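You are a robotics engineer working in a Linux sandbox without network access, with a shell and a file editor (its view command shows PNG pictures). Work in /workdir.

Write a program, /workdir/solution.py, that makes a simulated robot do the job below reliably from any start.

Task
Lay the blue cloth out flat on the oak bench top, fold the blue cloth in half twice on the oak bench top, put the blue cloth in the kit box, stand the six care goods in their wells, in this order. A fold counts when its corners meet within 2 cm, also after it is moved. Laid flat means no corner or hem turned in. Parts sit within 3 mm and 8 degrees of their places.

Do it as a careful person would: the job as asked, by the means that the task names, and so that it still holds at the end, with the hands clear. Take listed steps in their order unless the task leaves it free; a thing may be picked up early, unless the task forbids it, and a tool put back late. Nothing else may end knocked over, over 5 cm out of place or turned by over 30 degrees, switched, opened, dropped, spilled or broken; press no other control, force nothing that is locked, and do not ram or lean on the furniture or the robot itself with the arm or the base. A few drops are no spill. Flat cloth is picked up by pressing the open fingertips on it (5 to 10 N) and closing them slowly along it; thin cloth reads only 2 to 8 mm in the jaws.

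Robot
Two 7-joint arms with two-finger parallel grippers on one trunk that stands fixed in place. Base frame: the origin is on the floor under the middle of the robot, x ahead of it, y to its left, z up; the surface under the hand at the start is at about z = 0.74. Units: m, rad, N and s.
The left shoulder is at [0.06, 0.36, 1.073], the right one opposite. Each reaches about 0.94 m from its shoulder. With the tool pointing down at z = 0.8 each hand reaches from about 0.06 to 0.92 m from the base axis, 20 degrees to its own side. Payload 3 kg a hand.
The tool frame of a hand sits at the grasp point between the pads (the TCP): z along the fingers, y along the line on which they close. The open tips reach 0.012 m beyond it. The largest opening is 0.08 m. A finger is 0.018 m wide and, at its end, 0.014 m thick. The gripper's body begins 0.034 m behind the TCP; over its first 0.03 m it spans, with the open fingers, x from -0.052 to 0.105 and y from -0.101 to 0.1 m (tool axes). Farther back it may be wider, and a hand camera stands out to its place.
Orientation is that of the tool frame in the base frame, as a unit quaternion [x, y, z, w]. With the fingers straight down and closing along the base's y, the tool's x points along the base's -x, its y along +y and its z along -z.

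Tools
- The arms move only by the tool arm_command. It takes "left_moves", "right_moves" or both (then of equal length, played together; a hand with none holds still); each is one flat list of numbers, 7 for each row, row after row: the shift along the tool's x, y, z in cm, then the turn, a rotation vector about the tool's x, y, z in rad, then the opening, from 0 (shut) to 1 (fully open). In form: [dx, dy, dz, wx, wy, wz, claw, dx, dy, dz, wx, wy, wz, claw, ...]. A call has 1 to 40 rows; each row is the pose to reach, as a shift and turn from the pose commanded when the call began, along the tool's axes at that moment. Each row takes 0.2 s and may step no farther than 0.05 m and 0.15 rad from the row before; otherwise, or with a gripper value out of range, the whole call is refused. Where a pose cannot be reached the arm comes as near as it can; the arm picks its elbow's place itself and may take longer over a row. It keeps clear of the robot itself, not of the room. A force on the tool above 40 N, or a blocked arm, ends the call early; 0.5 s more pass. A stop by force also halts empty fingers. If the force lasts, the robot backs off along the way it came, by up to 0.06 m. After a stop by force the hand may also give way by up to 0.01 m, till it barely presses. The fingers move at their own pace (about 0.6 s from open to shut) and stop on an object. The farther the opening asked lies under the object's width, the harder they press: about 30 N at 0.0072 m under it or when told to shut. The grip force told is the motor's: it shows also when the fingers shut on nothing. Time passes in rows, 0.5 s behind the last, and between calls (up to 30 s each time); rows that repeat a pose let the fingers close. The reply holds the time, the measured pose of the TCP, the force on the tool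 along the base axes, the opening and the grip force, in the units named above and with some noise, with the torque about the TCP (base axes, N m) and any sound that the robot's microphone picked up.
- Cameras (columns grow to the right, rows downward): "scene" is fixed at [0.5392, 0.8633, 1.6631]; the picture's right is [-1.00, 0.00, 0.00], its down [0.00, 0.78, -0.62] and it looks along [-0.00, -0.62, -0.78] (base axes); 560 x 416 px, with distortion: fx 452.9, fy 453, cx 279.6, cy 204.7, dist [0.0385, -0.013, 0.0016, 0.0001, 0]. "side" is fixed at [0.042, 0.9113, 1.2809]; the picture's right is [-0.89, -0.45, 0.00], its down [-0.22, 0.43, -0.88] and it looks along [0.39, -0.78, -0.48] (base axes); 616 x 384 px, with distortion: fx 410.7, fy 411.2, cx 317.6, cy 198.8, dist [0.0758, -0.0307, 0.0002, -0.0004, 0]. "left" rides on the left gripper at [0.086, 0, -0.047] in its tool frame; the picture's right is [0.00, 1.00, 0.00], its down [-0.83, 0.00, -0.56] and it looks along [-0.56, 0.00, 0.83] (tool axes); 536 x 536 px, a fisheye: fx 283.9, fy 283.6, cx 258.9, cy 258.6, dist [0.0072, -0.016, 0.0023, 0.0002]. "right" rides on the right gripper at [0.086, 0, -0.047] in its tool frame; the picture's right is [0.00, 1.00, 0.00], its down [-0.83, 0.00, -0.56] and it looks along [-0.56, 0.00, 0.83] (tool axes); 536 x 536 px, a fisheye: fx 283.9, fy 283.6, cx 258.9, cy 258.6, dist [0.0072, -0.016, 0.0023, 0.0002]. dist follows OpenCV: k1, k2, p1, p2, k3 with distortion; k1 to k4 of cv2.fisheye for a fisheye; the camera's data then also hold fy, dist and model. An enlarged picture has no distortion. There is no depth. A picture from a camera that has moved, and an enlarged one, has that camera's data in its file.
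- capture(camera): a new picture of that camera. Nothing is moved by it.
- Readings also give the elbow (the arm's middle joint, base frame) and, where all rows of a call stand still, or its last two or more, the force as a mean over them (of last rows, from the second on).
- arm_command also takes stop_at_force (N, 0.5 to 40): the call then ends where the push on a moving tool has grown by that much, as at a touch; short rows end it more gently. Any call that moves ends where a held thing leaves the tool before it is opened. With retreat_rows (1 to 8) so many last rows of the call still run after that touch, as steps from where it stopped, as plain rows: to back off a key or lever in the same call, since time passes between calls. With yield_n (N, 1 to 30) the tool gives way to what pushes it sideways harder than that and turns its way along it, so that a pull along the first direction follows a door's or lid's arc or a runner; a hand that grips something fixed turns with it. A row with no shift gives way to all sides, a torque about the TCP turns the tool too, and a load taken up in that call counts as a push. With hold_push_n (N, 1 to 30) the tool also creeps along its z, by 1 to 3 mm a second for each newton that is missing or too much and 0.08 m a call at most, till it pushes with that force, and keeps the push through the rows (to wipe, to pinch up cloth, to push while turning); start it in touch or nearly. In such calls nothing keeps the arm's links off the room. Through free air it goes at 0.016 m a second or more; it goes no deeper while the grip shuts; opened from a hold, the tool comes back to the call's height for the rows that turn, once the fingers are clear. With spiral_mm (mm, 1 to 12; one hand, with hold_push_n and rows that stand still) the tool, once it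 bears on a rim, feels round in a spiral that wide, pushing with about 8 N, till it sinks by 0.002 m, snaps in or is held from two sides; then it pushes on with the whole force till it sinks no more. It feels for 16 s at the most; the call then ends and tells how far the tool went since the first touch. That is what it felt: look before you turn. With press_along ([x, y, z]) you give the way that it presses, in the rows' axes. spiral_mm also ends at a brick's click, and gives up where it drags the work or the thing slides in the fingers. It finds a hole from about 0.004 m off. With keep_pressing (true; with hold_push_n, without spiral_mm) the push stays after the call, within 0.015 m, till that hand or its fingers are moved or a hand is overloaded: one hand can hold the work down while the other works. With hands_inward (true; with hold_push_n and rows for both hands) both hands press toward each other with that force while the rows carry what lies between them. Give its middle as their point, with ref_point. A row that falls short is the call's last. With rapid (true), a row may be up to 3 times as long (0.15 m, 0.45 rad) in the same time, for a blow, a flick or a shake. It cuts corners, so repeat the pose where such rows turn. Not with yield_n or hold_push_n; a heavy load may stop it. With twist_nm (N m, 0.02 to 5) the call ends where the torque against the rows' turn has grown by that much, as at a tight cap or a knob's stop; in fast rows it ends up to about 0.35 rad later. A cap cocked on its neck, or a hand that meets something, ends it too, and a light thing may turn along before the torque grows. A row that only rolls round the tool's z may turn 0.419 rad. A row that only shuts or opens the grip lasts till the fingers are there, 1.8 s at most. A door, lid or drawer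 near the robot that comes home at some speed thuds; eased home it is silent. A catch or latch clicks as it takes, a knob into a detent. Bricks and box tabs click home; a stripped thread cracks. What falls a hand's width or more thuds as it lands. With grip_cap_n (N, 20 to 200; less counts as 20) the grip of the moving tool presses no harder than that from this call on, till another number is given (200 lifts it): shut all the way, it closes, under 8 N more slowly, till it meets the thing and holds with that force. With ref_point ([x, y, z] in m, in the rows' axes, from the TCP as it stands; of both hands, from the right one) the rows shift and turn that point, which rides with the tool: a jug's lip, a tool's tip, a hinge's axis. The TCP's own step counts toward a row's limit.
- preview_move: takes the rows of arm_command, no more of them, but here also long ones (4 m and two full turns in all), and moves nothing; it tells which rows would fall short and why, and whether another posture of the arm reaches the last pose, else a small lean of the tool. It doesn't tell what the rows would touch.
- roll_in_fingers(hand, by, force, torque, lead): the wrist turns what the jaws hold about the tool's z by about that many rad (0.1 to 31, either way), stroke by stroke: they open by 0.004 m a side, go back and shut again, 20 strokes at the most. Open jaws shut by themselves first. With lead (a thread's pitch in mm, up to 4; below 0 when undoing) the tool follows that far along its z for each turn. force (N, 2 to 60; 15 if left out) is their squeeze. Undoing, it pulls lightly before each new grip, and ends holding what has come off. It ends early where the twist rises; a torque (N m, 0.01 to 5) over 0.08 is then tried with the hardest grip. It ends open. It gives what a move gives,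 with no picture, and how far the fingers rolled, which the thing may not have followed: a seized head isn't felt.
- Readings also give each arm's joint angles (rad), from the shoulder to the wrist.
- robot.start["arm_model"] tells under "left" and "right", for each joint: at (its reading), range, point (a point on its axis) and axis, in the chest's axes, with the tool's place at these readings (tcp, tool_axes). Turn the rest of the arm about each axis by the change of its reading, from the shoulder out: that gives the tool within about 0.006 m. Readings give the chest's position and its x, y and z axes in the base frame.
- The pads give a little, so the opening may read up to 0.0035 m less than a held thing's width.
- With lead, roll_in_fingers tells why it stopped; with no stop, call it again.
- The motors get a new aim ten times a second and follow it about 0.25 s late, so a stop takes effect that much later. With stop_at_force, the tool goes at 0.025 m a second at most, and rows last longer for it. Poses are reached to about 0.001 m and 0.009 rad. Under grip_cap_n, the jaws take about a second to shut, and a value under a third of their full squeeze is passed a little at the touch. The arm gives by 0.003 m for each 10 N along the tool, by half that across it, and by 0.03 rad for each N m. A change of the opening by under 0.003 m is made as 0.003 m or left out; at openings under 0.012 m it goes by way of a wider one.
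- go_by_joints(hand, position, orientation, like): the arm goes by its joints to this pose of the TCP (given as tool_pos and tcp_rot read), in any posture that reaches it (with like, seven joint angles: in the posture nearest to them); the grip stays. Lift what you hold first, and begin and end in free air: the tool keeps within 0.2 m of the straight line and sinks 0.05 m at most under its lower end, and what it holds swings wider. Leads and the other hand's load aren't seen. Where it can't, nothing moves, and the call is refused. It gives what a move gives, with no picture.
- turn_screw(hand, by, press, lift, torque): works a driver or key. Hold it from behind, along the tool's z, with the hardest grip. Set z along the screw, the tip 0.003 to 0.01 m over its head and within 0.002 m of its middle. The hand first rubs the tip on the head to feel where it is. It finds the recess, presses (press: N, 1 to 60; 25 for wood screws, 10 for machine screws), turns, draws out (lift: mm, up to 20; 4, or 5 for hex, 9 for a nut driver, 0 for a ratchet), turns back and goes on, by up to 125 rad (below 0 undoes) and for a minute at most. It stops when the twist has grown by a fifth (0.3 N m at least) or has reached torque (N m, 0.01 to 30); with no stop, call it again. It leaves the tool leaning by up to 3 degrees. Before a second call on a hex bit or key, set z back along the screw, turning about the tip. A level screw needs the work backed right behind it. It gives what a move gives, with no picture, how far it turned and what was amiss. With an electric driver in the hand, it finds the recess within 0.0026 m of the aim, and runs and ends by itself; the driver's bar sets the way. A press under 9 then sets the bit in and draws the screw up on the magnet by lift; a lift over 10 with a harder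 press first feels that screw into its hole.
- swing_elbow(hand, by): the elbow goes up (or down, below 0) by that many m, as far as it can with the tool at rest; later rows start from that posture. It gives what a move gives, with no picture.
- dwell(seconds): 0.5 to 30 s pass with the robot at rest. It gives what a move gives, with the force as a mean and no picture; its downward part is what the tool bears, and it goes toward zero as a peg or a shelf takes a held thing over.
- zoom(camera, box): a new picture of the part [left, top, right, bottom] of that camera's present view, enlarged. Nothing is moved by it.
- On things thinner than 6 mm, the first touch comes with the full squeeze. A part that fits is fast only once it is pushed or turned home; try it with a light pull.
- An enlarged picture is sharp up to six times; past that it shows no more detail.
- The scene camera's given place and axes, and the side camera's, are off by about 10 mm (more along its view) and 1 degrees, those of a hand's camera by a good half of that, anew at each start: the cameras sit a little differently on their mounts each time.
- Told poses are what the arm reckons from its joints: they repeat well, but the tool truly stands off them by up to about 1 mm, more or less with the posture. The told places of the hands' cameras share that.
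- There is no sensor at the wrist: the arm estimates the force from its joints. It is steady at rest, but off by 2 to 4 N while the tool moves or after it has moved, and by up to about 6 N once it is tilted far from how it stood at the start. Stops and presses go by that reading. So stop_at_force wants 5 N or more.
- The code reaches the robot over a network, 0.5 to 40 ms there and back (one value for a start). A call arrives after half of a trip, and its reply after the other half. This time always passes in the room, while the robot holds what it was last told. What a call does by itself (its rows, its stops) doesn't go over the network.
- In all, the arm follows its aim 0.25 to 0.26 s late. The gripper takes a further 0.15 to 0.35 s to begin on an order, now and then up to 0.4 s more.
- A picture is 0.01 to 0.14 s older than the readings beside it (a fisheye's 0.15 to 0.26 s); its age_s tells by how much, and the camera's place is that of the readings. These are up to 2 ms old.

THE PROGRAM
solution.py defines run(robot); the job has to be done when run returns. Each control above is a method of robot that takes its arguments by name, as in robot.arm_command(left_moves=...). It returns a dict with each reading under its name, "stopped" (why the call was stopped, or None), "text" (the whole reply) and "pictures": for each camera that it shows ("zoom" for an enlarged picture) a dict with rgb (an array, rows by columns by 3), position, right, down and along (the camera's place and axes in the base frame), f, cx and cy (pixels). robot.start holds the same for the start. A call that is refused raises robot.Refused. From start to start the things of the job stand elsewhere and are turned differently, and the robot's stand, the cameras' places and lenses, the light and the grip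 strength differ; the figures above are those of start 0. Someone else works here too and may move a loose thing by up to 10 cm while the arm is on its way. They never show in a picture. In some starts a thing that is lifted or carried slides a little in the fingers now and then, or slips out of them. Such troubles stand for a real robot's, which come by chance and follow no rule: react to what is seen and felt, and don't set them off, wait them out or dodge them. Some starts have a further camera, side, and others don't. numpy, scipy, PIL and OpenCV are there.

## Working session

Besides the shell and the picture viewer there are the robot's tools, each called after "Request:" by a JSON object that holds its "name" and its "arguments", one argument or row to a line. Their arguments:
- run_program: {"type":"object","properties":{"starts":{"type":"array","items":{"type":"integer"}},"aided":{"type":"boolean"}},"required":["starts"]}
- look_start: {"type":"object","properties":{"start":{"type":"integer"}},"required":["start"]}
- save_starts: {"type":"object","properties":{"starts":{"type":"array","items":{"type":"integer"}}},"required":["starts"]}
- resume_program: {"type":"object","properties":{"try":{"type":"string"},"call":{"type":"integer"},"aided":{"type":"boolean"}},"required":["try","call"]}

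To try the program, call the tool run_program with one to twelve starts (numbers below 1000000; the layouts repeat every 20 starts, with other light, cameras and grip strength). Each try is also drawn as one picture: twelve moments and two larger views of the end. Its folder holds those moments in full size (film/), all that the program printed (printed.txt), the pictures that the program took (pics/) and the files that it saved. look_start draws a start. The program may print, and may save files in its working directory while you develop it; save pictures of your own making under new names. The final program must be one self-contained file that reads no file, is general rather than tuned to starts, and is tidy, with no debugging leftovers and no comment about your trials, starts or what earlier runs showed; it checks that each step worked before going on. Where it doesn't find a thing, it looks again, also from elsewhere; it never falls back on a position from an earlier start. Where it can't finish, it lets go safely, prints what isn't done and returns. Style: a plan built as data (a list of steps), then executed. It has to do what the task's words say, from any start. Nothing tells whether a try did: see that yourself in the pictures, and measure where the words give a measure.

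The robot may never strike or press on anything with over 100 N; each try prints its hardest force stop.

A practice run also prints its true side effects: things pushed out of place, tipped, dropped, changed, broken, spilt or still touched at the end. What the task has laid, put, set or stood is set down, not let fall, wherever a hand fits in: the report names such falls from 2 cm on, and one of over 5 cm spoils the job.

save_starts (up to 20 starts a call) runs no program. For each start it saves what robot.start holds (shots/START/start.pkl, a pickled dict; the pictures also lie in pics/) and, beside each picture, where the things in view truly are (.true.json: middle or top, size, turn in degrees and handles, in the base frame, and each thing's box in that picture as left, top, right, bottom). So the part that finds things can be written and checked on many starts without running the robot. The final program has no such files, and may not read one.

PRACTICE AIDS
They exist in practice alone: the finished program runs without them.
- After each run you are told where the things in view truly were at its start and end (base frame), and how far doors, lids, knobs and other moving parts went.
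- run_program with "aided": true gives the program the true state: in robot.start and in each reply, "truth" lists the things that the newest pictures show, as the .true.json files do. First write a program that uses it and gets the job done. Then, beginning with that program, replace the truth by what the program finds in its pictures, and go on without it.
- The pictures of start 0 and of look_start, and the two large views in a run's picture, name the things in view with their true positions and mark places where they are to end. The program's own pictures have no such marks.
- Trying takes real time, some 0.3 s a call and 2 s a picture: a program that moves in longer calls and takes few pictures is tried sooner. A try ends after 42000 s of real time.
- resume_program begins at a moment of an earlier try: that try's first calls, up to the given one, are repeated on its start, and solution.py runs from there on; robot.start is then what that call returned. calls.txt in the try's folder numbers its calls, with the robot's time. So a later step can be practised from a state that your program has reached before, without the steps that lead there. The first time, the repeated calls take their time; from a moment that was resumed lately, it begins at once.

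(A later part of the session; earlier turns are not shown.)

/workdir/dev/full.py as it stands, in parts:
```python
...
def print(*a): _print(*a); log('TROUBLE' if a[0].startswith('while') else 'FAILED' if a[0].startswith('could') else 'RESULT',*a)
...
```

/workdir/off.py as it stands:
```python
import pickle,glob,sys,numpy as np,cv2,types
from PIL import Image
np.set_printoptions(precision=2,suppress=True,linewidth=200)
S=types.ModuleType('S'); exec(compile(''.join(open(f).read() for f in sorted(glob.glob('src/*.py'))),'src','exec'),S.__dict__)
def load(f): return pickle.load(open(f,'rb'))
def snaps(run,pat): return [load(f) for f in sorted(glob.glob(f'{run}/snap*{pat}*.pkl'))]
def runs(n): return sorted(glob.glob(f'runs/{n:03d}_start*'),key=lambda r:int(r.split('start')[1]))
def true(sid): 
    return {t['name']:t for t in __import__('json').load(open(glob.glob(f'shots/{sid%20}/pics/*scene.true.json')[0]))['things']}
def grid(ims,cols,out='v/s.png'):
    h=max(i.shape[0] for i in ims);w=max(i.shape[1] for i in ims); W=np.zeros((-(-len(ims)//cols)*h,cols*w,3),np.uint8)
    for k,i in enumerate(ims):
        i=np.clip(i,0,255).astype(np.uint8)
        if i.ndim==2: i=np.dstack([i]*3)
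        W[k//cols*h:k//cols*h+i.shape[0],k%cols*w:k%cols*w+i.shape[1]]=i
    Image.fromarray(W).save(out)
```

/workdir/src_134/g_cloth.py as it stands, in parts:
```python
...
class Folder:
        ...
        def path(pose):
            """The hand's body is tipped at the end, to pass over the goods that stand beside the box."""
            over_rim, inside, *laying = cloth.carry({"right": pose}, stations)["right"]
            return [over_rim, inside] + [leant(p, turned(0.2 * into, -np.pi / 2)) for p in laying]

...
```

```bash
cd /workdir; cat src/f_goods.py
```

```text
# ---------------------------------------------------------------- handling the goods

HOVER_Z = 0.88
OVER_GOODS_Z = 0.822
GENTLY = 0.025                  # m a row, with a good in the fingers
PITCHES = (0, -0.1, -0.2, -0.32, -0.45, -0.56, 0.15, 0.3, 0.45, 0.56)
YAWS = np.arange(-2.5, 2.51, 0.2)       # from the middle of the wrist's range

# span: of the good between the fingers; height: of the TCP over the floor; across: from the yaw to a lying good's axis
Hold = namedtuple("Hold", "good span height pitch across", defaults=(None,))


def standing_holds(good):
    """On the body, yet high enough for the fingertips to clear the box."""
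    return [Hold(good, good.width, max(0.035, good.height - 0.030) + 0.007 * abs(pitch), pitch) for pitch in PITCHES]


def lying_holds(good):
    """By the sides, or by the ends."""
    return [Hold(good, good.height if quarter % 2 else good.width, max(good.width / 2, 0.0145) + 0.004 * abs(pitch),
                 pitch, quarter * np.pi / 2)
            for quarter, pitch in product(range(4), (0, -0.2, 0.2, -0.4, 0.35, -0.55, 0.45, -0.7))]


def raising_holds(good):
    """A slanting hold on a lying good, and the same hold once the good stands: the hand leans as far as it can."""
    height = min(good.width / 2 + 0.009, 0.025)
    lying = np.arctan2(0.034, 0.052) + np.arcsin((height - 0.0015) / np.hypot(0.034, 0.052))
    upright = np.pi / 2 - lying - 0.05
    from_foot = max(0.105 * np.sin(upright) - 0.034 * np.cos(upright) + 0.003, 0.035)
    return Hold(good, good.width, height, -lying, 0.0), Hold(good, good.width, from_foot, upright)


def pose_for(hold, xy, floor, yaw):
    yaw = wrap(yaw, middle_yaw("right", xy))
    return pitched(xy, floor + hold.height, yaw, hold.pitch, min(hold.span + 0.016, FULL_GAP))


def comes_down_to(pose):
    return in_reach("right", pose) and in_reach("right", pose._replace(z=CLEAR_Z))


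class Goods:
    """Picks the care goods up with the right hand and sets them down again."""

    def __init__(self, arms, room):
        self.arms, self.room = arms, room
        self.hold = None            # how the last good was gripped
        self.missed = []            # the poses in which a grip has failed since then

    def misses_like(self, pose):
        return sum(norm(np.subtract(pose, other)[:6] * [12, 12, 0, 0.5, 1, 1]) < 0.17 for other in self.missed)

    def best_pose(self, options, xy, floor, axis=UP):
        """Of these holds and yaws for a good at xy, the roomiest and plainest: its pose, the hold and the room."""
        middle, posts = middle_yaw("right", xy), self.room.posts(but=options[0][0].good)
        posts = posts[(norm(posts[:, :2] - xy) < 0.16) & (np.abs(posts[:, 3] - floor) > 0.001)]
        rated = []
        for hold, yaw in options:
            pose = pose_for(hold, xy, floor, yaw)
            if comes_down_to(pose):
                free = clearance(pose, posts, self.arms.walls)
                cost = (0.012 * abs(hold.pitch) + 0.001 * abs(pose.yaw - middle + 0.6) + 0.2 * hold.span
                        + 0.004 * self.misses_like(pose) + 0.015 * np.abs(turned(axis[:2], -yaw)).min())
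                rated.append((min(free, 0.012) - cost - (free < 0.001), pose, hold, free))
        if not rated:
            raise Trouble(f"no pose reaches the {options[0][0].good.name}")
        return max(rated, key=lambda option: option[0])[1:]

    def any_yaw(self, holds, xy, floor):
        return self.best_pose(list(product(holds, middle_yaw("right", xy) + YAWS)), xy, floor)

    def sight_pose(self, pose):
        """A hovering pose, as the given one is turned, with the camera as nearly over it as can be."""
        hover = pose._replace(z=HOVER_Z)
        ahead = 0.13 * np.tan(max(pitch_of(pose) - 0.1, 0.0))
        offset = rotation_of(hover).apply(CAMERA_ON_TOOL)[:2] + ahead * unit(pose.yaw)
        for share in (1.0, 0.7, 0.4):
            moved = shifted(hover, -share * offset)
            if in_reach("right", moved) and clearance(moved, self.room.bystanders, self.arms.walls) > 0.015:
                return moved
        return hover

    def find(self, good):
        """Looks at the good from close by, aslant and from above, and tells how it stands or lies."""
        arms, room = self.arms, self.room
        for _ in range(3):
            room.overview(good)
            pose, *_ = self.any_yaw(standing_holds(good), room.goods[good], max(room.floors_at(room.goods[good])))
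            arms.reach(pose._replace(z=CLEAR_Z), rest=1)
            aslant = arms.look("right")
            unseen = room.look_for_goods([aslant], [good])
            xy = room.goods[good]
            if not unseen and norm(xy - xy_of(pose)) < 0.03:
                arms.go({"right": [self.sight_pose(shifted(pose, xy - xy_of(pose)))]}, rest=1)
                placement = locate([aslant, arms.look("right")], good, xy, room.floors_at(xy), room.by_box(xy))
                if placement.fit > 0.3:
                    room.goods[good] = middle_of_good(good, placement)[:2]
                    return placement
            self.missed.append(pose)
        raise Trouble(f"the {good.name} was not where it had been seen")

    def hover_over(self, good, placement, pose):
        """Brings the open fingers just over the good; returns the pose, moved to where the good is seen from there."""
        arms = self.arms
        ends = placement.foot[2] + np.array([0, good.height]) * placement.axis[2]
        over = pose._replace(z=ends.max() + good.width / 2 * norm(placement.axis[:2]) + TIP + 0.014)
        if abs(pose.yaw - arms.pose("right").yaw) > 0.6:
            arms.reach(over, rest=1)
        else:
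            arms.go({"right": arms.route("right", over)[1:]}, rest=1)
        seen = fit_level([Silhouette(arms.look("right"), good, middle_of_good(good, placement))], placement)
        along, across = turned((seen.foot - placement.foot)[:2], -pose.yaw)
        sure = 1.0 if stands(placement) else 0.5
        if seen.fit < 0.6 * sure * placement.fit or np.hypot(along * sure, across) > 0.01:
            raise Trouble(f"the {good.name} was not where it had been seen")
        return shifted(pose, turned((0.7 * along * sure ** 2, 0.7 * across), pose.yaw))

    def grip(self, placement, pose, hold):
        arms = self.arms
        self.missed.append(pose)
        pose = self.hover_over(hold.good, placement, pose)
        if stands(placement):
            arms.go({"right": [pose]}, step=0.012, rest=1)
        elif self.lower(pose, arms.pose("right").z) > max(0.006, 0.4 * hold.good.width):
            raise Trouble(f"the fingers do not fit round the {hold.good.name}")
        else:
            arms.move({"right": [pose._replace(z=max(pose.z, arms.pose("right").z + 0.002))]})
        arms.set_gap(["right"], 0.0)
        self.hold = hold
        self.check_hold()
        self.missed = []
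        self.lift_away()

    def lift_away(self):
        """Lifts the held good over the others and takes it in from the bench's edge."""
        over = self.arms.pose("right")._replace(z=OVER_GOODS_Z + max(self.hold.height, 0.035))
        inside = over._replace(x=max(over.x, self.room.edges[0] + 0.13), z=CLEAR_Z)
        self.arms.go({"right": [over, inside if in_reach("right", inside) else over._replace(z=CLEAR_Z)]}, step=GENTLY)
        self.check_hold()

    def pick(self, good, placement):
        """Picks the good up as it stands or lies; one that leans, by its sides and nearer its upper end."""
        middle, slope = middle_of_good(good, placement), placement.axis[2]
        if stands(placement):
            pose, hold, free = self.any_yaw(standing_holds(good), middle[:2], placement.foot[2])
        else:
            point = middle + 0.3 * good.height * slope * placement.axis
            holds = [hold for hold in lying_holds(good) if abs(slope) < 0.2 or hold.span == good.width]
            options = [(hold, heading(placement.axis) - hold.across + askew) for hold in holds
                       for askew in ((0, -0.2, 0.2, -0.4, 0.4) if hold.span == good.width else (0,))]
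            pose, hold, free = self.best_pose(options, point[:2], self.room.floor_under(good, point), placement.axis)
        if free < (0.001 if stands(placement) else -0.004):
            raise Trouble(f"there is no room round the {good.name}")
        self.grip(placement, pose, hold)

    def is_holding(self):
        arms = self.arms
        return self.hold and arms.asked_gap["right"] == 0 and -0.007 < arms.gap("right") - self.hold.span < 0.004

    def check_hold(self):
        if not self.is_holding():
            raise Trouble(f"the {self.hold.good.name} is not in the fingers")

    def lower(self, pose, from_z):
        """Lowers the hand towards the pose until something touches; returns how high above the pose that was."""
        arms = self.arms
        arms.go({"right": [pose._replace(z=from_z)]}, step=GENTLY, rest=1)
        arms.go({"right": [pose._replace(z=from_z)]})
        arms.move({"right": [pose._replace(z=pose.z - 0.001)]}, step=0.0025, rest=1, stop_at_force=6)
        return arms.pose("right").z - pose.z

    def release(self):
        arms, hold = self.arms, self.hold
        pose = arms.pose("right")._replace(gap=min(hold.span + 0.016, FULL_GAP))
        if self.room.clearance(pose, but=hold.good) < 0.003:
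            pose = pose._replace(gap=hold.span + 0.009)
        arms.set_gap(["right"], pose.gap)
        arms.go({"right": [pose._replace(z=pose.z + 0.04)]}, step=0.015)
        arms.go({"right": [pose._replace(z=CLEAR_Z)]})
        self.room.goods[hold.good] = xy_of(pose)

    def set_down(self, pose):
        """Carries the held good there, lowers it onto the bench and lets go."""
        pose = pose._replace(z=pose.z - 0.002, gap=0.0)
        self.arms.reach(pose._replace(z=CLEAR_Z), step=GENTLY)
        self.check_hold()
        if self.lower(pose, pose.z + 0.04) > 0.008:
            self.lower(pose, self.arms.pose("right").z + 0.002)
        self.check_hold()
        self.release()

    def set_aside(self):
        """Sets the held good down beside the box, out of the cloth's way."""
        room = self.room
        spots = np.array(list(product(np.arange(room.edges[0] + 0.05, room.edges[1] - 0.12, 0.01),
                                      np.arange(room.edges[2] + 0.13, room.bay[1] + 0.02, 0.01))))
        xy = self.freest(spots[(norm(spots - room.bay) > 0.15) & (np.abs(norm(spots - SHOULDER["right"][:2]) - 0.55) < 0.19)])
        self.set_down(self.any_yaw([self.hold], xy, BENCH_Z)[0])

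    def freest(self, spots):
        """Of these spots, one with room round it."""
        room = self.room
        if not len(spots):
            raise Trouble("there is no free spot in reach")
        posts = room.posts(but=self.hold.good)
        free = (norm(spots[:, None] - posts[:, :2]) - posts[:, 2] + 0.04 * (posts[:, 3] <= BOX_TOP_Z)).min(1)
        return spots[np.argmax(np.minimum(free, 0.10) + 0.3 * np.minimum(spots[:, 0] - room.edges[0], 0.10)
                               + 0.1 * np.minimum(norm(spots - room.bay), 0.22)
                               - 0.02 * norm(spots - room.wells[self.hold.good]))]

    def set_in_the_open(self, yaws):
        """Sets the held good down left of the box, far out, where the hand can lean most; yaws are from the way out."""
        room, shoulder = self.room, SHOULDER["right"][:2]
        for radius in (0.76, 0.72, 0.68, 0.62, 0.55):
            spots = [xy for xy in shoulder + radius * unit(np.arange(0.3, 0.95, 0.05)).T
                     if room.edges[0] + 0.1 < xy[0] < room.edges[1] - 0.15 and xy[1] > room.bay[1]
                     and room.beyond_box(xy) > 0.12]
            if spots:
                xy = self.freest(np.array(spots))
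                options = [(self.hold, yaw) for yaw in heading(xy - shoulder) + np.array(yaws)
                           if comes_down_to(pose_for(self.hold, xy, BENCH_Z, yaw))]
                if options:
                    return self.set_down(self.best_pose(options[:2], xy, BENCH_Z)[0])
        raise Trouble("there is no free spot in reach")

    def raise_up(self, good, placement):
        """Stands a fallen good up; if it does not lie right for that, only lays it down so that it does."""
        lying, upright = raising_holds(good)
        xy = (placement.foot + upright.height * placement.axis)[:2]
        pose = pose_for(lying, xy, BENCH_Z, heading(placement.axis))
        outward = unit(heading(xy - SHOULDER["right"][:2]))
        if (not self.room.by_box(xy) and placement.axis[:2] @ outward < -0.5 and comes_down_to(pose)
                and self.room.clearance(pose, but=good) > 0.001 and self.misses_like(pose) < 2):
            self.grip(placement, pose, lying)
            self.hold = upright
            self.set_in_the_open((0, -0.4, 0.4))
        else:
            self.pick(good, placement)
            self.set_in_the_open([np.pi + turn - self.hold.across for turn in (-0.5, -0.65, -0.15)])

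    def aim_at_well(self, good):
        """Looks at the well and at the good in the fingers; returns the pose that seats the good."""
        arms, room = self.arms, self.room
        for attempt in range(4):
            pose = self.any_yaw([self.hold], room.wells[good], WELL_FLOOR_Z)[0]._replace(gap=0.0)
            arms.reach(self.sight_pose(pose)._replace(z=CLEAR_Z + 0.08 * (attempt % 2)), step=GENTLY, rest=1)
            self.check_hold()
            view, foot = arms.look("right"), arms.pose("right")[:3] - self.hold.height * UP
            moved, held = room.follow_box(view), fit_slide(view, good, foot)
            if held.fit < 0.55:
                raise Trouble(f"the {good.name} has shifted in the fingers")
            if moved is not None and moved < 0.01 and attempt % 2 == 0:
                return shifted(pose, room.wells[good] - xy_of(pose), max(foot[2] - held.foot[2] - 0.003, 0.0))
        raise Trouble(f"the well of the {good.name} is not to be seen")

    def seat(self, good):
        """Stands the held good in its well, feeling for it if the foot meets the rim."""
        arms = self.arms
        pose = self.aim_at_well(good)
        if self.room.clearance(pose._replace(gap=good.width + 0.009), but=good) < 0.0005:
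            raise Trouble(f"there is no room round the well of the {good.name}")
        arms.go({"right": [pose._replace(z=CLEAR_Z)]}, step=GENTLY)
        bottom = pose.z - 0.001
        self.lower(pose._replace(z=bottom), bottom + INSERT_Z - WELL_FLOOR_Z + 0.026)
        for attempt in range(5):
            self.check_hold()
            here = arms.pose("right")
            if here.z - bottom < 0.009:
                self.release()
                self.room.seated.add(good)
                return
            if here.z - bottom < 0.024 and attempt % 2 == 0:
                down = rotation_of(here).inv().apply(-UP)
                arms.move({"right": [here]}, rest=1, hold_push_n=10, spiral_mm=4, press_along=[float(v) for v in down])
            else:
                self.lower(here._replace(z=bottom), here.z + 0.002)
        raise Trouble(f"the {good.name} did not go into its well")

    def clear_away(self, good):
        """Sets the good aside if it is in the cloth's way."""
        room = self.room
        if good not in room.goods or self.hold and self.hold.good == good:
            room.overview(good)
        if room.in_cloths_way(room.goods[good]):
            self.pick(good, self.find(good))
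            self.set_aside()

    def stand_in_well(self, good):
        room = self.room
        for _ in range(5):
            if good in room.seated:
                return
            placement = self.find(good)
            if not stands(placement):
                self.raise_up(good, placement)
            elif norm(room.goods[good] - room.wells[good]) < 0.007 and placement.foot[2] < INSERT_Z - 0.008:
                room.seated.add(good)
            else:
                self.pick(good, placement)
                return self.seat(good)
        raise Trouble(f"the {good.name} does not stay upright")

    def check_all(self):
        """Looks into the box once more, from two sides: no well may be empty and no good elsewhere."""
        room = self.room
        middle = room.wells_middle()
        views = [room.look_down(middle + [shift, 0], 0.0, 0.28) for shift in (0.03, -0.11)]
        empty = [find_wells(view, middle - 0.12, middle + 0.12)[:, :2] for view in views]
        for good, well in room.wells.items():
            xy = find_good(views, good, room.edges)
            if all((norm(wells - well) < 0.006).any() for wells in empty) or xy is not None and norm(xy - well) > 0.04:
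                room.seated.discard(good)
        if len(room.seated) < len(GOODS):
            raise Trouble("not every good stands in its well")

    def let_go(self):
        """Rises, and sets what the fingers hold down on the bench: beside the box, else wherever the hand is."""
        arms = self.arms
        if arms.asked_gap["right"] == 0 and arms.pose("right").z < 0.81 and self.missed:
            arms.set_gap(["right"], self.missed[-1].gap)
        arms.move({"right": [arms.pose("right")._replace(z=max(arms.pose("right").z, CLEAR_Z))]}, step=GENTLY)
        for put_down in (self.set_aside, self.set_down_here):
            if self.hold and arms.asked_gap["right"] == 0 and arms.gap("right") > 0.005:
                with suppress(Trouble):
                    put_down()

    def set_down_here(self):
        self.lower(self.arms.pose("right")._replace(z=BENCH_Z + self.hold.height), CLEAR_Z)
        self.release()
```

```bash
cd /workdir; cat > t87.py <<'E'
from off import *
import json,re,os
# t87.py run/start cols px first last : raw hand pictures of an unaided try
d='runs/'+sys.argv[1].replace('/','_start'); cols,N,a,b=map(int,sys.argv[2:6]); ims=[]
for f in sorted(glob.glob(d+'/pics/*_right.png'),key=lambda f:int(os.path.basename(f).split('_')[0])):
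    n=int(os.path.basename(f).split('_')[0])
    if a<=n<=b:
        p=json.load(open(f[:-3]+'json')); im=cv2.resize(np.array(Image.open(f).convert('RGB')),(N,N),interpolation=cv2.INTER_AREA)
        cv2.putText(im,f"{n} {np.round(p['position'],2).tolist()}",(2,12),0,.4,(255,0,0),1); ims.append(im)
print(len(ims)); grid(ims,cols)
E
ls runs/134_start211/pics/*_right.png | sed 's/.*\///; s/_right.png//' | tr '\n' ' '; python3 t87.py 134/211 7 270 395 520
```

```text
000 002 005 009 012 017 020 022 025 027 030 032 034 037 044 046 048 051 053 218 259 267 277 279 286 288 290 292 297 307 309 311 313 318 329 331 333 335 348 350 352 354 369 372 374 376 385 387 389 391 394 396 398 402 407 409 411 413 422 424 426 429 436 446 448 450 452 458 467 469 471 473 480 490 492 495 497 499 501 510 512 514 519 521 523 526 531 533 535 537 546 549 551 553 562 564 567 569 571 574 579 581 583 586 589 591 593 595 604 606 608 611 615 617 619 623 628 630 633 635 637 639 642 644 646 648 651 653 655 662 664 666 668 671 673 675 677 680 682 685 32
```

View /workdir/v/s.png

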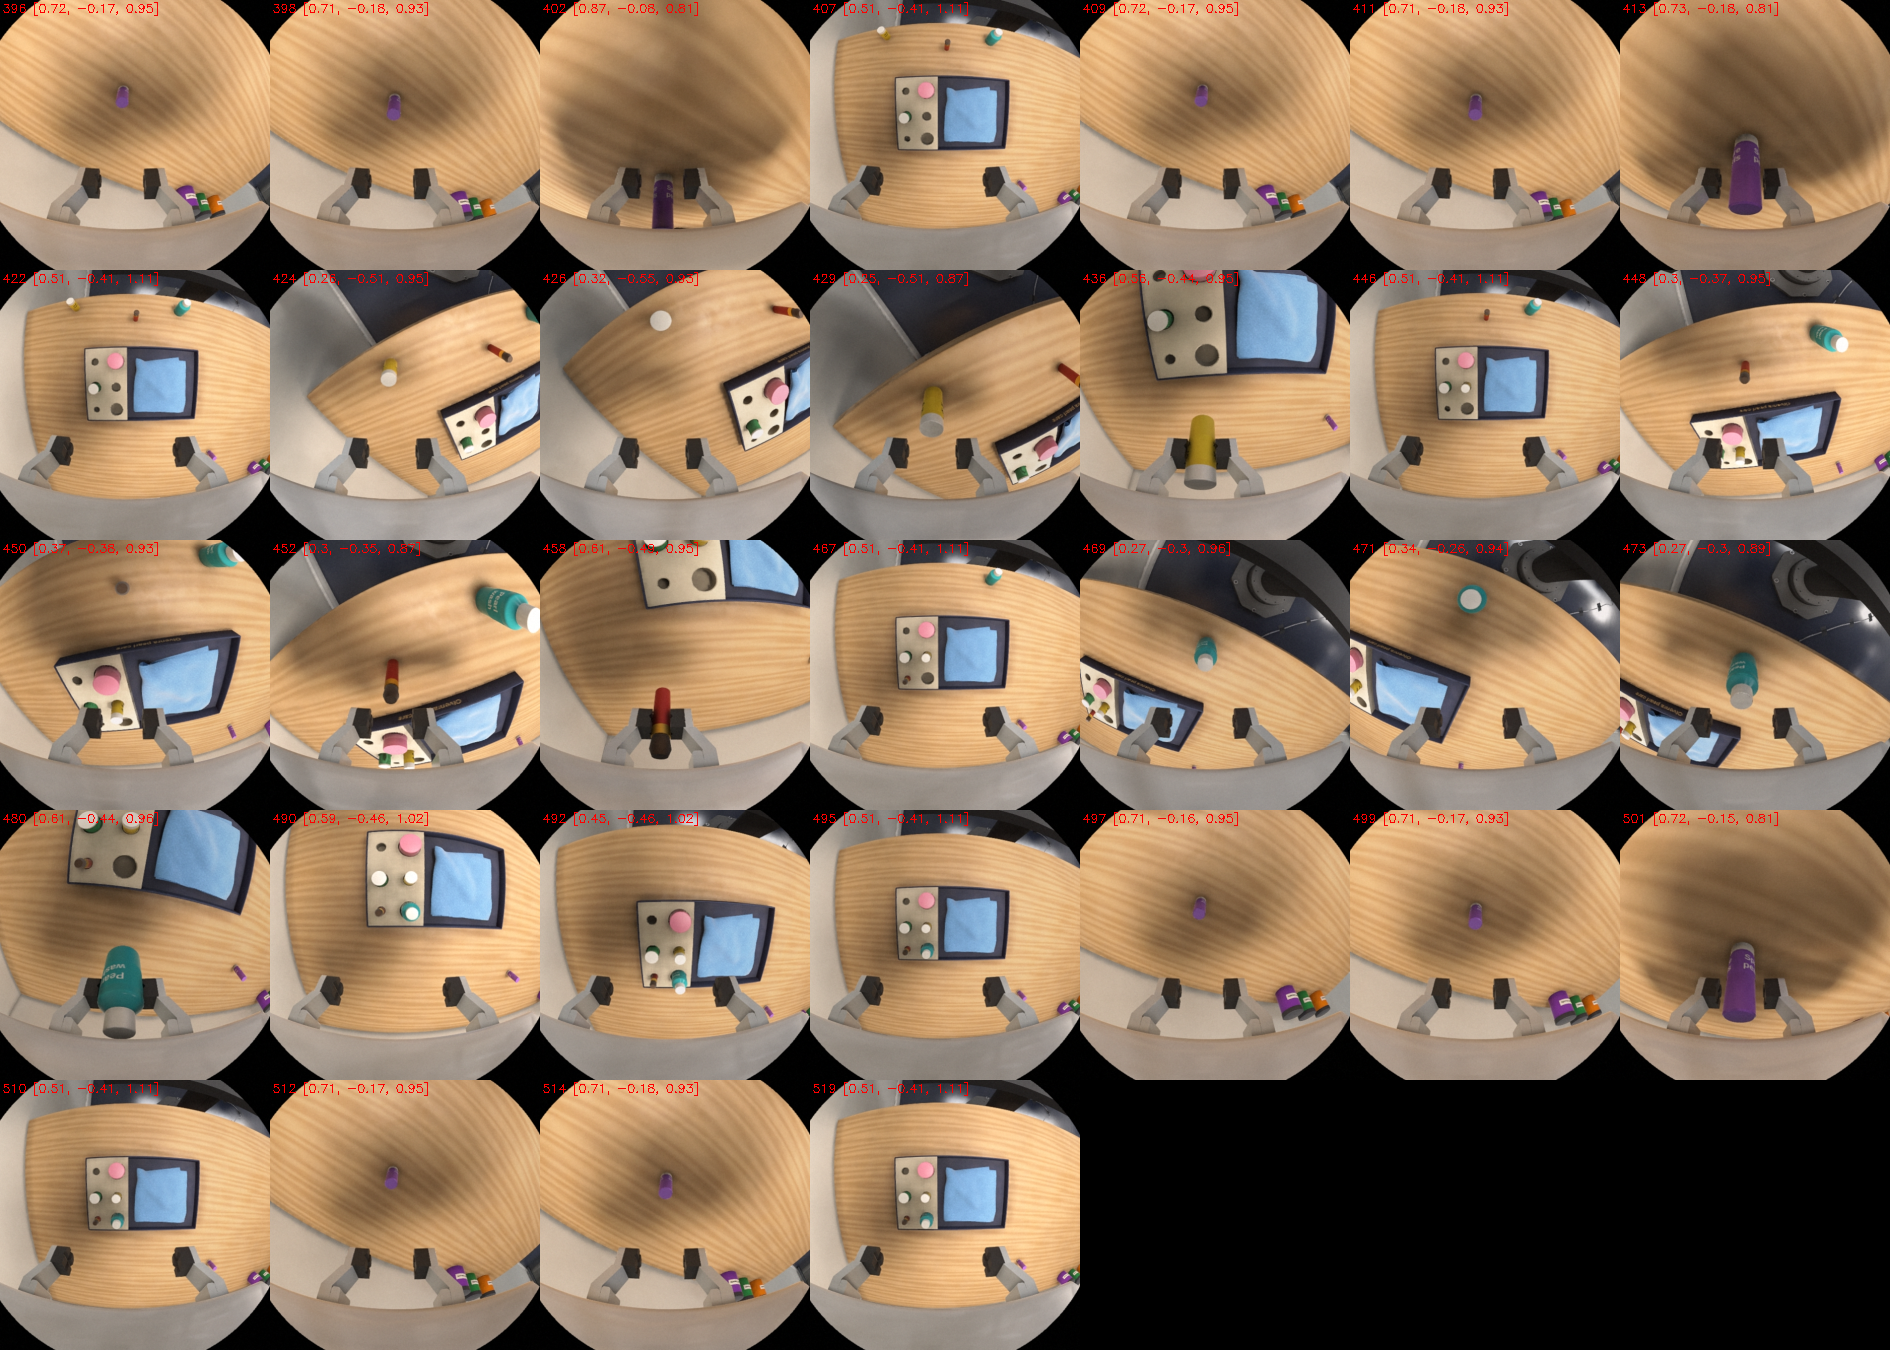

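```bash
cd /workdir && ls src && wc -l src/*.py && cat src/c_find.py
```

```text
a_core.py
b_bench.py
c_find.py
d_shape.py
e_room.py
f_goods.py
g_cloth.py
h_plan.py
   426 src/a_core.py
    63 src/b_bench.py
   220 src/c_find.py
   130 src/d_shape.py
   200 src/e_room.py
   331 src/f_goods.py
   606 src/g_cloth.py
    62 src/h_plan.py
  2038 total

# ---------------------------------------------------------------- finding the wells and the goods

INSERT_Z = 0.7635
WELL_FLOOR_Z = 0.744
WELL_PLAY = 0.0015              # a well is this much wider than its good

# colours: ranges of hue (degrees) and saturation; band and cap: profiles (height, radius) of the part that has
# those colours and of what is above it; mark: a height near the top, and how hue, saturation and value count
# towards telling that end from the other
Good = namedtuple("Good", "name width height colours band cap mark")
PALE, DEEP, DARK = (0, -1, 0), (0, 1, 0), (0, 0, -1)
GOODS = [
    Good("pink polish jar", 0.038, 0.042, ((325, 370, 0.22, 0.62),),
         ((0.002, 0.019), (0.0425, 0.019)), (), (0.036, DEEP)),
    Good("green silk reel", 0.025, 0.046, ((95, 147, 0.28, 1),),
         ((0.004, 0.0116), (0.045, 0.0116)), ((0.045, 0.013), (0.046, 0.013)), (0.046, PALE)),
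    Good("purple pearl vial", 0.016, 0.050, ((262, 325, 0.25, 1), (245, 262, 0.33, 1)),
         ((0.001, 0.0072), (0.044, 0.0072)), ((0.044, 0.0083), (0.050, 0.0083)), (0.047, PALE)),
    Good("yellow wax stick", 0.020, 0.056, ((38, 58, 0.64, 1), (47, 66, 0.5, 1)),
         ((0.002, 0.0093), (0.048, 0.0093)), ((0.048, 0.0105), (0.056, 0.0105)), (0.053, PALE)),
    Good("red dusting brush", 0.014, 0.057, ((-6, 20, 0.58, 1), (-20, -6, 0.64, 1)),
         ((0.002, 0.0057), (0.038, 0.0057)), ((0.038, 0.007), (0.057, 0.007)), (0.051, DARK)),
    Good("teal wash bottle", 0.031, 0.070, ((149, 200, 0.28, 1),),
         ((0.003, 0.0147), (0.049, 0.0147), (0.058, 0.0095)), ((0.058, 0.0095), (0.070, 0.0095)), (0.065, PALE)),
]
UP = np.array([0.0, 0.0, 1.0])
# foot: middle of a good's foot; axis: from there towards its top; fit: how well that agrees with the pictures
Placement = namedtuple("Placement", "foot axis fit", defaults=(UP, 0.0))


def find_wells(view, low, high, grain=0.0004):
    """The empty wells in a part of the bench, narrowest first, as rows of x, y and width."""
    plan = view.plan(low, high, INSERT_Z, grain)
    grey = plan.mean(-1)
    size = int(0.044 / grain) | 1
    rim = cv2.blur(cv2.morphologyEx(grey, cv2.MORPH_CLOSE, np.ones((size, size))), (15, 15))
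    dark = (grey < 0.8 * rim).astype(np.uint8)
    _, labels, stats, centres = cv2.connectedComponentsWithStats(dark)
    wells = []
    for (_, _, w, h, area), centre in zip(stats[1:], centres[1:]):
        width = 2 * grain * np.sqrt(area / np.pi)
        if 0.011 < width < 0.048 and 0.62 < area / max(w, h) ** 2 < 0.86:
            xy = low + grain * centre[::-1]
            xy, width, cream = fit_well(view, xy, width)
            if cream:
                wells.append([*xy, width])
    return np.array(sorted(wells, key=lambda well: well[2])).reshape(-1, 3)


def fit_well(view, xy, width):
    """Fits a circle to where a well's dark meets the cream insert."""
    spokes = unit(np.linspace(0, 2 * np.pi, 48, endpoint=False)).T
    radii = width / 2 + np.arange(-0.003, 0.004, 0.0001)
    fan = view.sample(view.colour, at_height(xy + spokes[:, None] * radii[:, None], INSERT_Z))
    rise = cv2.Sobel(cv2.blur(fan.mean(-1), (7, 1)), -1, 1, 0)
    rim = xy + spokes * radii[np.argmax(rise, axis=1), None]
    fit = least_squares(lambda c: norm(rim - c[:2]) - c[2], [*xy, width / 2], loss="cauchy", f_scale=0.0003).x
    around = fan[:, -1]
    cream = (np.abs(warmth(around) - 0.095) < 0.105) & (around[:, 1] > 0.865 * around[:, 0]) & (around[:, 1] > 70)
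    round_ = np.median(np.abs(norm(rim - fit[:2]) - fit[2])) < 0.0008
    return fit[:2], 2 * fit[2], round_ and cream.mean() > 0.75


def refine_mount(views, sightings, mount):
    """Improves a camera's mount until the six wells fall on the same places in all its views."""
    pixels = [view.pixels(at_height(wells[:, :2], INSERT_Z)) for view, wells in zip(views, sightings)]

    def places(trial):
        for view in views:
            view.remount(trial)
        return np.array([view.places(uv, INSERT_Z) for view, uv in zip(views, pixels)])

    def misses(trial):
        found = places(trial)
        height = np.mean([view.origin[2] for view in views]) - INSERT_Z
        return np.r_[(found - found.mean(0)).ravel() / (0.001 * height), (trial - mount) / 0.003]

    better = least_squares(misses, mount, loss="soft_l1", x_scale=0.003).x
    return better, places(better).mean(0)


def hue_mask(view, good):
    hue, saturation, value = np.moveaxis(view.hsv, -1, 0)
    mask = (value > 25) & np.any([((hue - low) % 360 < high - low) & (saturation > least) & (saturation <= most)
                                  for low, high, least, most in good.colours], axis=0)
    return cv2.morphologyEx(mask.astype(np.uint8), cv2.MORPH_CLOSE, np.ones((3, 3)))


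def sightings_of(view, good):
    """Patches of a good's hue and about its size: the pixel at the middle of each, and how well it fits."""
    _, _, stats, centres = cv2.connectedComponentsWithStats(hue_mask(view, good))
    found, side = [], 2 * good.band[0][1] * good.band[-1][0]
    for area, pixel in zip(stats[1:, cv2.CC_STAT_AREA], centres[1:]):
        ray = view.rays(pixel)
        if area >= 10 and ray[2] < -0.3:
            shown = area * ((BENCH_Z + 0.02 - view.origin[2]) / ray[2] / view.focal[0]) ** 2
            if 0.2 * side * max(norm(ray[:2]), 0.3) < shown < 2.0 * side:
                found.append((pixel, min(shown / side, 1.0)))
    return found


def find_good(views, good, edges):
    """Where most views see this good on the right hand's part of the bench, or None."""
    votes = np.array([[*view.places(pixel, BENCH_Z + good.band[-1][0] / 2), fit]
                      for view in views for pixel, fit in sightings_of(view, good)]).reshape(-1, 3)
    votes = votes[(votes[:, :2] > edges[[0, 2]]).all(1) & (votes[:, :2] < edges[[1, 3]]).all(1)]
    votes = votes[norm(votes[:, :2] - SHOULDER["right"][:2]) < 0.9]
    if not len(votes):
        return None
    weights = votes[:, 2] * (norm(votes[:, None, :2] - votes[:, :2]) < 0.02)
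    return np.average(votes[:, :2], axis=0, weights=weights[np.argmax(weights.sum(1))])


class Silhouette:
    """The patch of a good's hue near a place in one view, to compare with the good as it would look there."""

    RING = unit(np.linspace(0, 2 * np.pi, 20, endpoint=False)).T

    def __init__(self, view, good, near):
        self.view, self.good = view, good
        half = int(0.075 * view.focal[0] / max(norm(near - view.origin), 0.12))
        self.corner = np.int32(view.pixels(near)) - half
        onto = np.c_[np.eye(2), -self.corner]
        self.mask = cv2.warpAffine(hue_mask(view, good) * 255, onto, (2 * half, 2 * half))

    def draw(self, canvas, profile, foot, axis, shade):
        across = np.linalg.svd(axis[None])[2][1:]
        points = np.vstack([foot + height * axis + radius * self.RING @ across for height, radius in profile])
        hull = cv2.convexHull(np.int32((self.view.pixels(points) - self.corner) * 16))
        cv2.fillConvexPoly(canvas, hull, shade, cv2.LINE_AA, 4)

    def overlap(self, foot, axis):
        """How many pixels the patch and the drawn good share, and how many they cover together."""
        good, canvas = self.good, np.zeros_like(self.mask)
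        sunk = INSERT_Z - WELL_FLOOR_Z if foot[2] == WELL_FLOOR_Z else 0.0
        self.draw(canvas, [(max(height, sunk), radius) for height, radius in good.band], foot, axis, 255)
        if good.cap and (self.view.origin - foot) @ axis > good.cap[0][0]:
            self.draw(canvas, good.cap, foot, axis, 0)
        return np.array([cv2.sumElems(join(canvas, self.mask))[0] for join in (cv2.min, cv2.max)]) / 255


def agreement(silhouettes, foot, axis):
    shared, covered = sum(silhouette.overlap(foot, axis) for silhouette in silhouettes)
    return shared / max(covered, 1.0)


def fit_placement(silhouettes, placed, start, steps):
    """The placement that agrees best with the silhouettes; placed(x) gives a foot and an axis."""
    simplex = np.vstack([start, start + np.diag(steps)])
    best = minimize(lambda x: -agreement(silhouettes, *placed(x)), start, method="Nelder-Mead",
                    options=dict(initial_simplex=simplex, xatol=0.05 * max(steps), fatol=0.001, maxfev=250))
    return Placement(*placed(best.x), -best.fun)


def stands(placement):
    return placement.axis[2] > 0.9


def middle_of_good(good, placement):
    return placement.foot + good.height / 2 * placement.axis


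def fit_level(silhouettes, guess):
    """The placement, shifted on its floor."""
    return fit_placement(silhouettes, lambda x: (at_height(x, guess.foot[2]), guess.axis), guess.foot[:2], [0.005] * 2)


def fit_lying(silhouettes, middle, *angles):
    """From a guess at the middle of the band, at the heading of the axis and, if it may lean, at its slope."""
    half = silhouettes[0].good.band[-1][0] / 2

    def placed(x):
        way, slope = np.r_[x[3:] / half, 0.0][:2]
        axis = at_height(unit(way) * np.cos(slope), np.sin(slope))
        return x[:3] - half * axis, axis

    start = np.r_[middle, np.multiply(angles, half)]
    return fit_placement(silhouettes, placed, start, [0.005] * len(start))


def best_of(placements):
    return max(placements, key=lambda placement: placement.fit)


def top_end_first(view, good, lying):
    """The placement of a lying good, turned end for end if its mark shows at the other end."""
    other = Placement(lying.foot + (good.band[0][0] + good.band[-1][0]) * lying.axis, -lying.axis, lying.fit)
    height, weights = good.mark
    patch = 0.001 * np.array(list(product(range(-2, 3), range(-2, 3), [0])))

    def marked(placement):
        return np.median(view.sample(view.hsv, (placement.foot + height * placement.axis + patch)[None]) @ weights)

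    return max(lying, other, key=marked)


def locate(views, good, xy, floors, may_lean):
    """How a good stands on one of these floors near xy, or else how it lies or leans; the last view is from above."""
    middle = at_height(xy, np.mean(floors) + good.width / 2)
    silhouettes = [Silhouette(view, good, middle) for view in views]
    standing = best_of(fit_level(silhouettes, Placement(at_height(xy, z))) for z in floors)
    if standing.fit > 0.85:
        return standing
    ways = np.arange(6) * np.pi / 3
    lying = best_of(fit_lying(silhouettes, middle, way) for way in ways)
    if may_lean:
        leaning = best_of(fit_lying(silhouettes, middle + 0.01 * UP, way, 0.6) for way in ways)
        if leaning.fit > max(lying.fit, standing.fit) + 0.08:
            lying = leaning
    if standing.fit > lying.fit - 0.05:
        return standing
    return lying if stands(lying) else top_end_first(views[-1], good, lying)


def fit_slide(view, good, foot):
    """Where a held good is whose foot ought to be there, if it can only have slid along its axis."""
    silhouettes = [Silhouette(view, good, foot + good.height / 2 * UP)]
    tried = [foot + slide * UP for slide in np.arange(-0.03, 0.008, 0.001)]
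    return best_of(Placement(f, UP, agreement(silhouettes, f, UP)) for f in tried)
```

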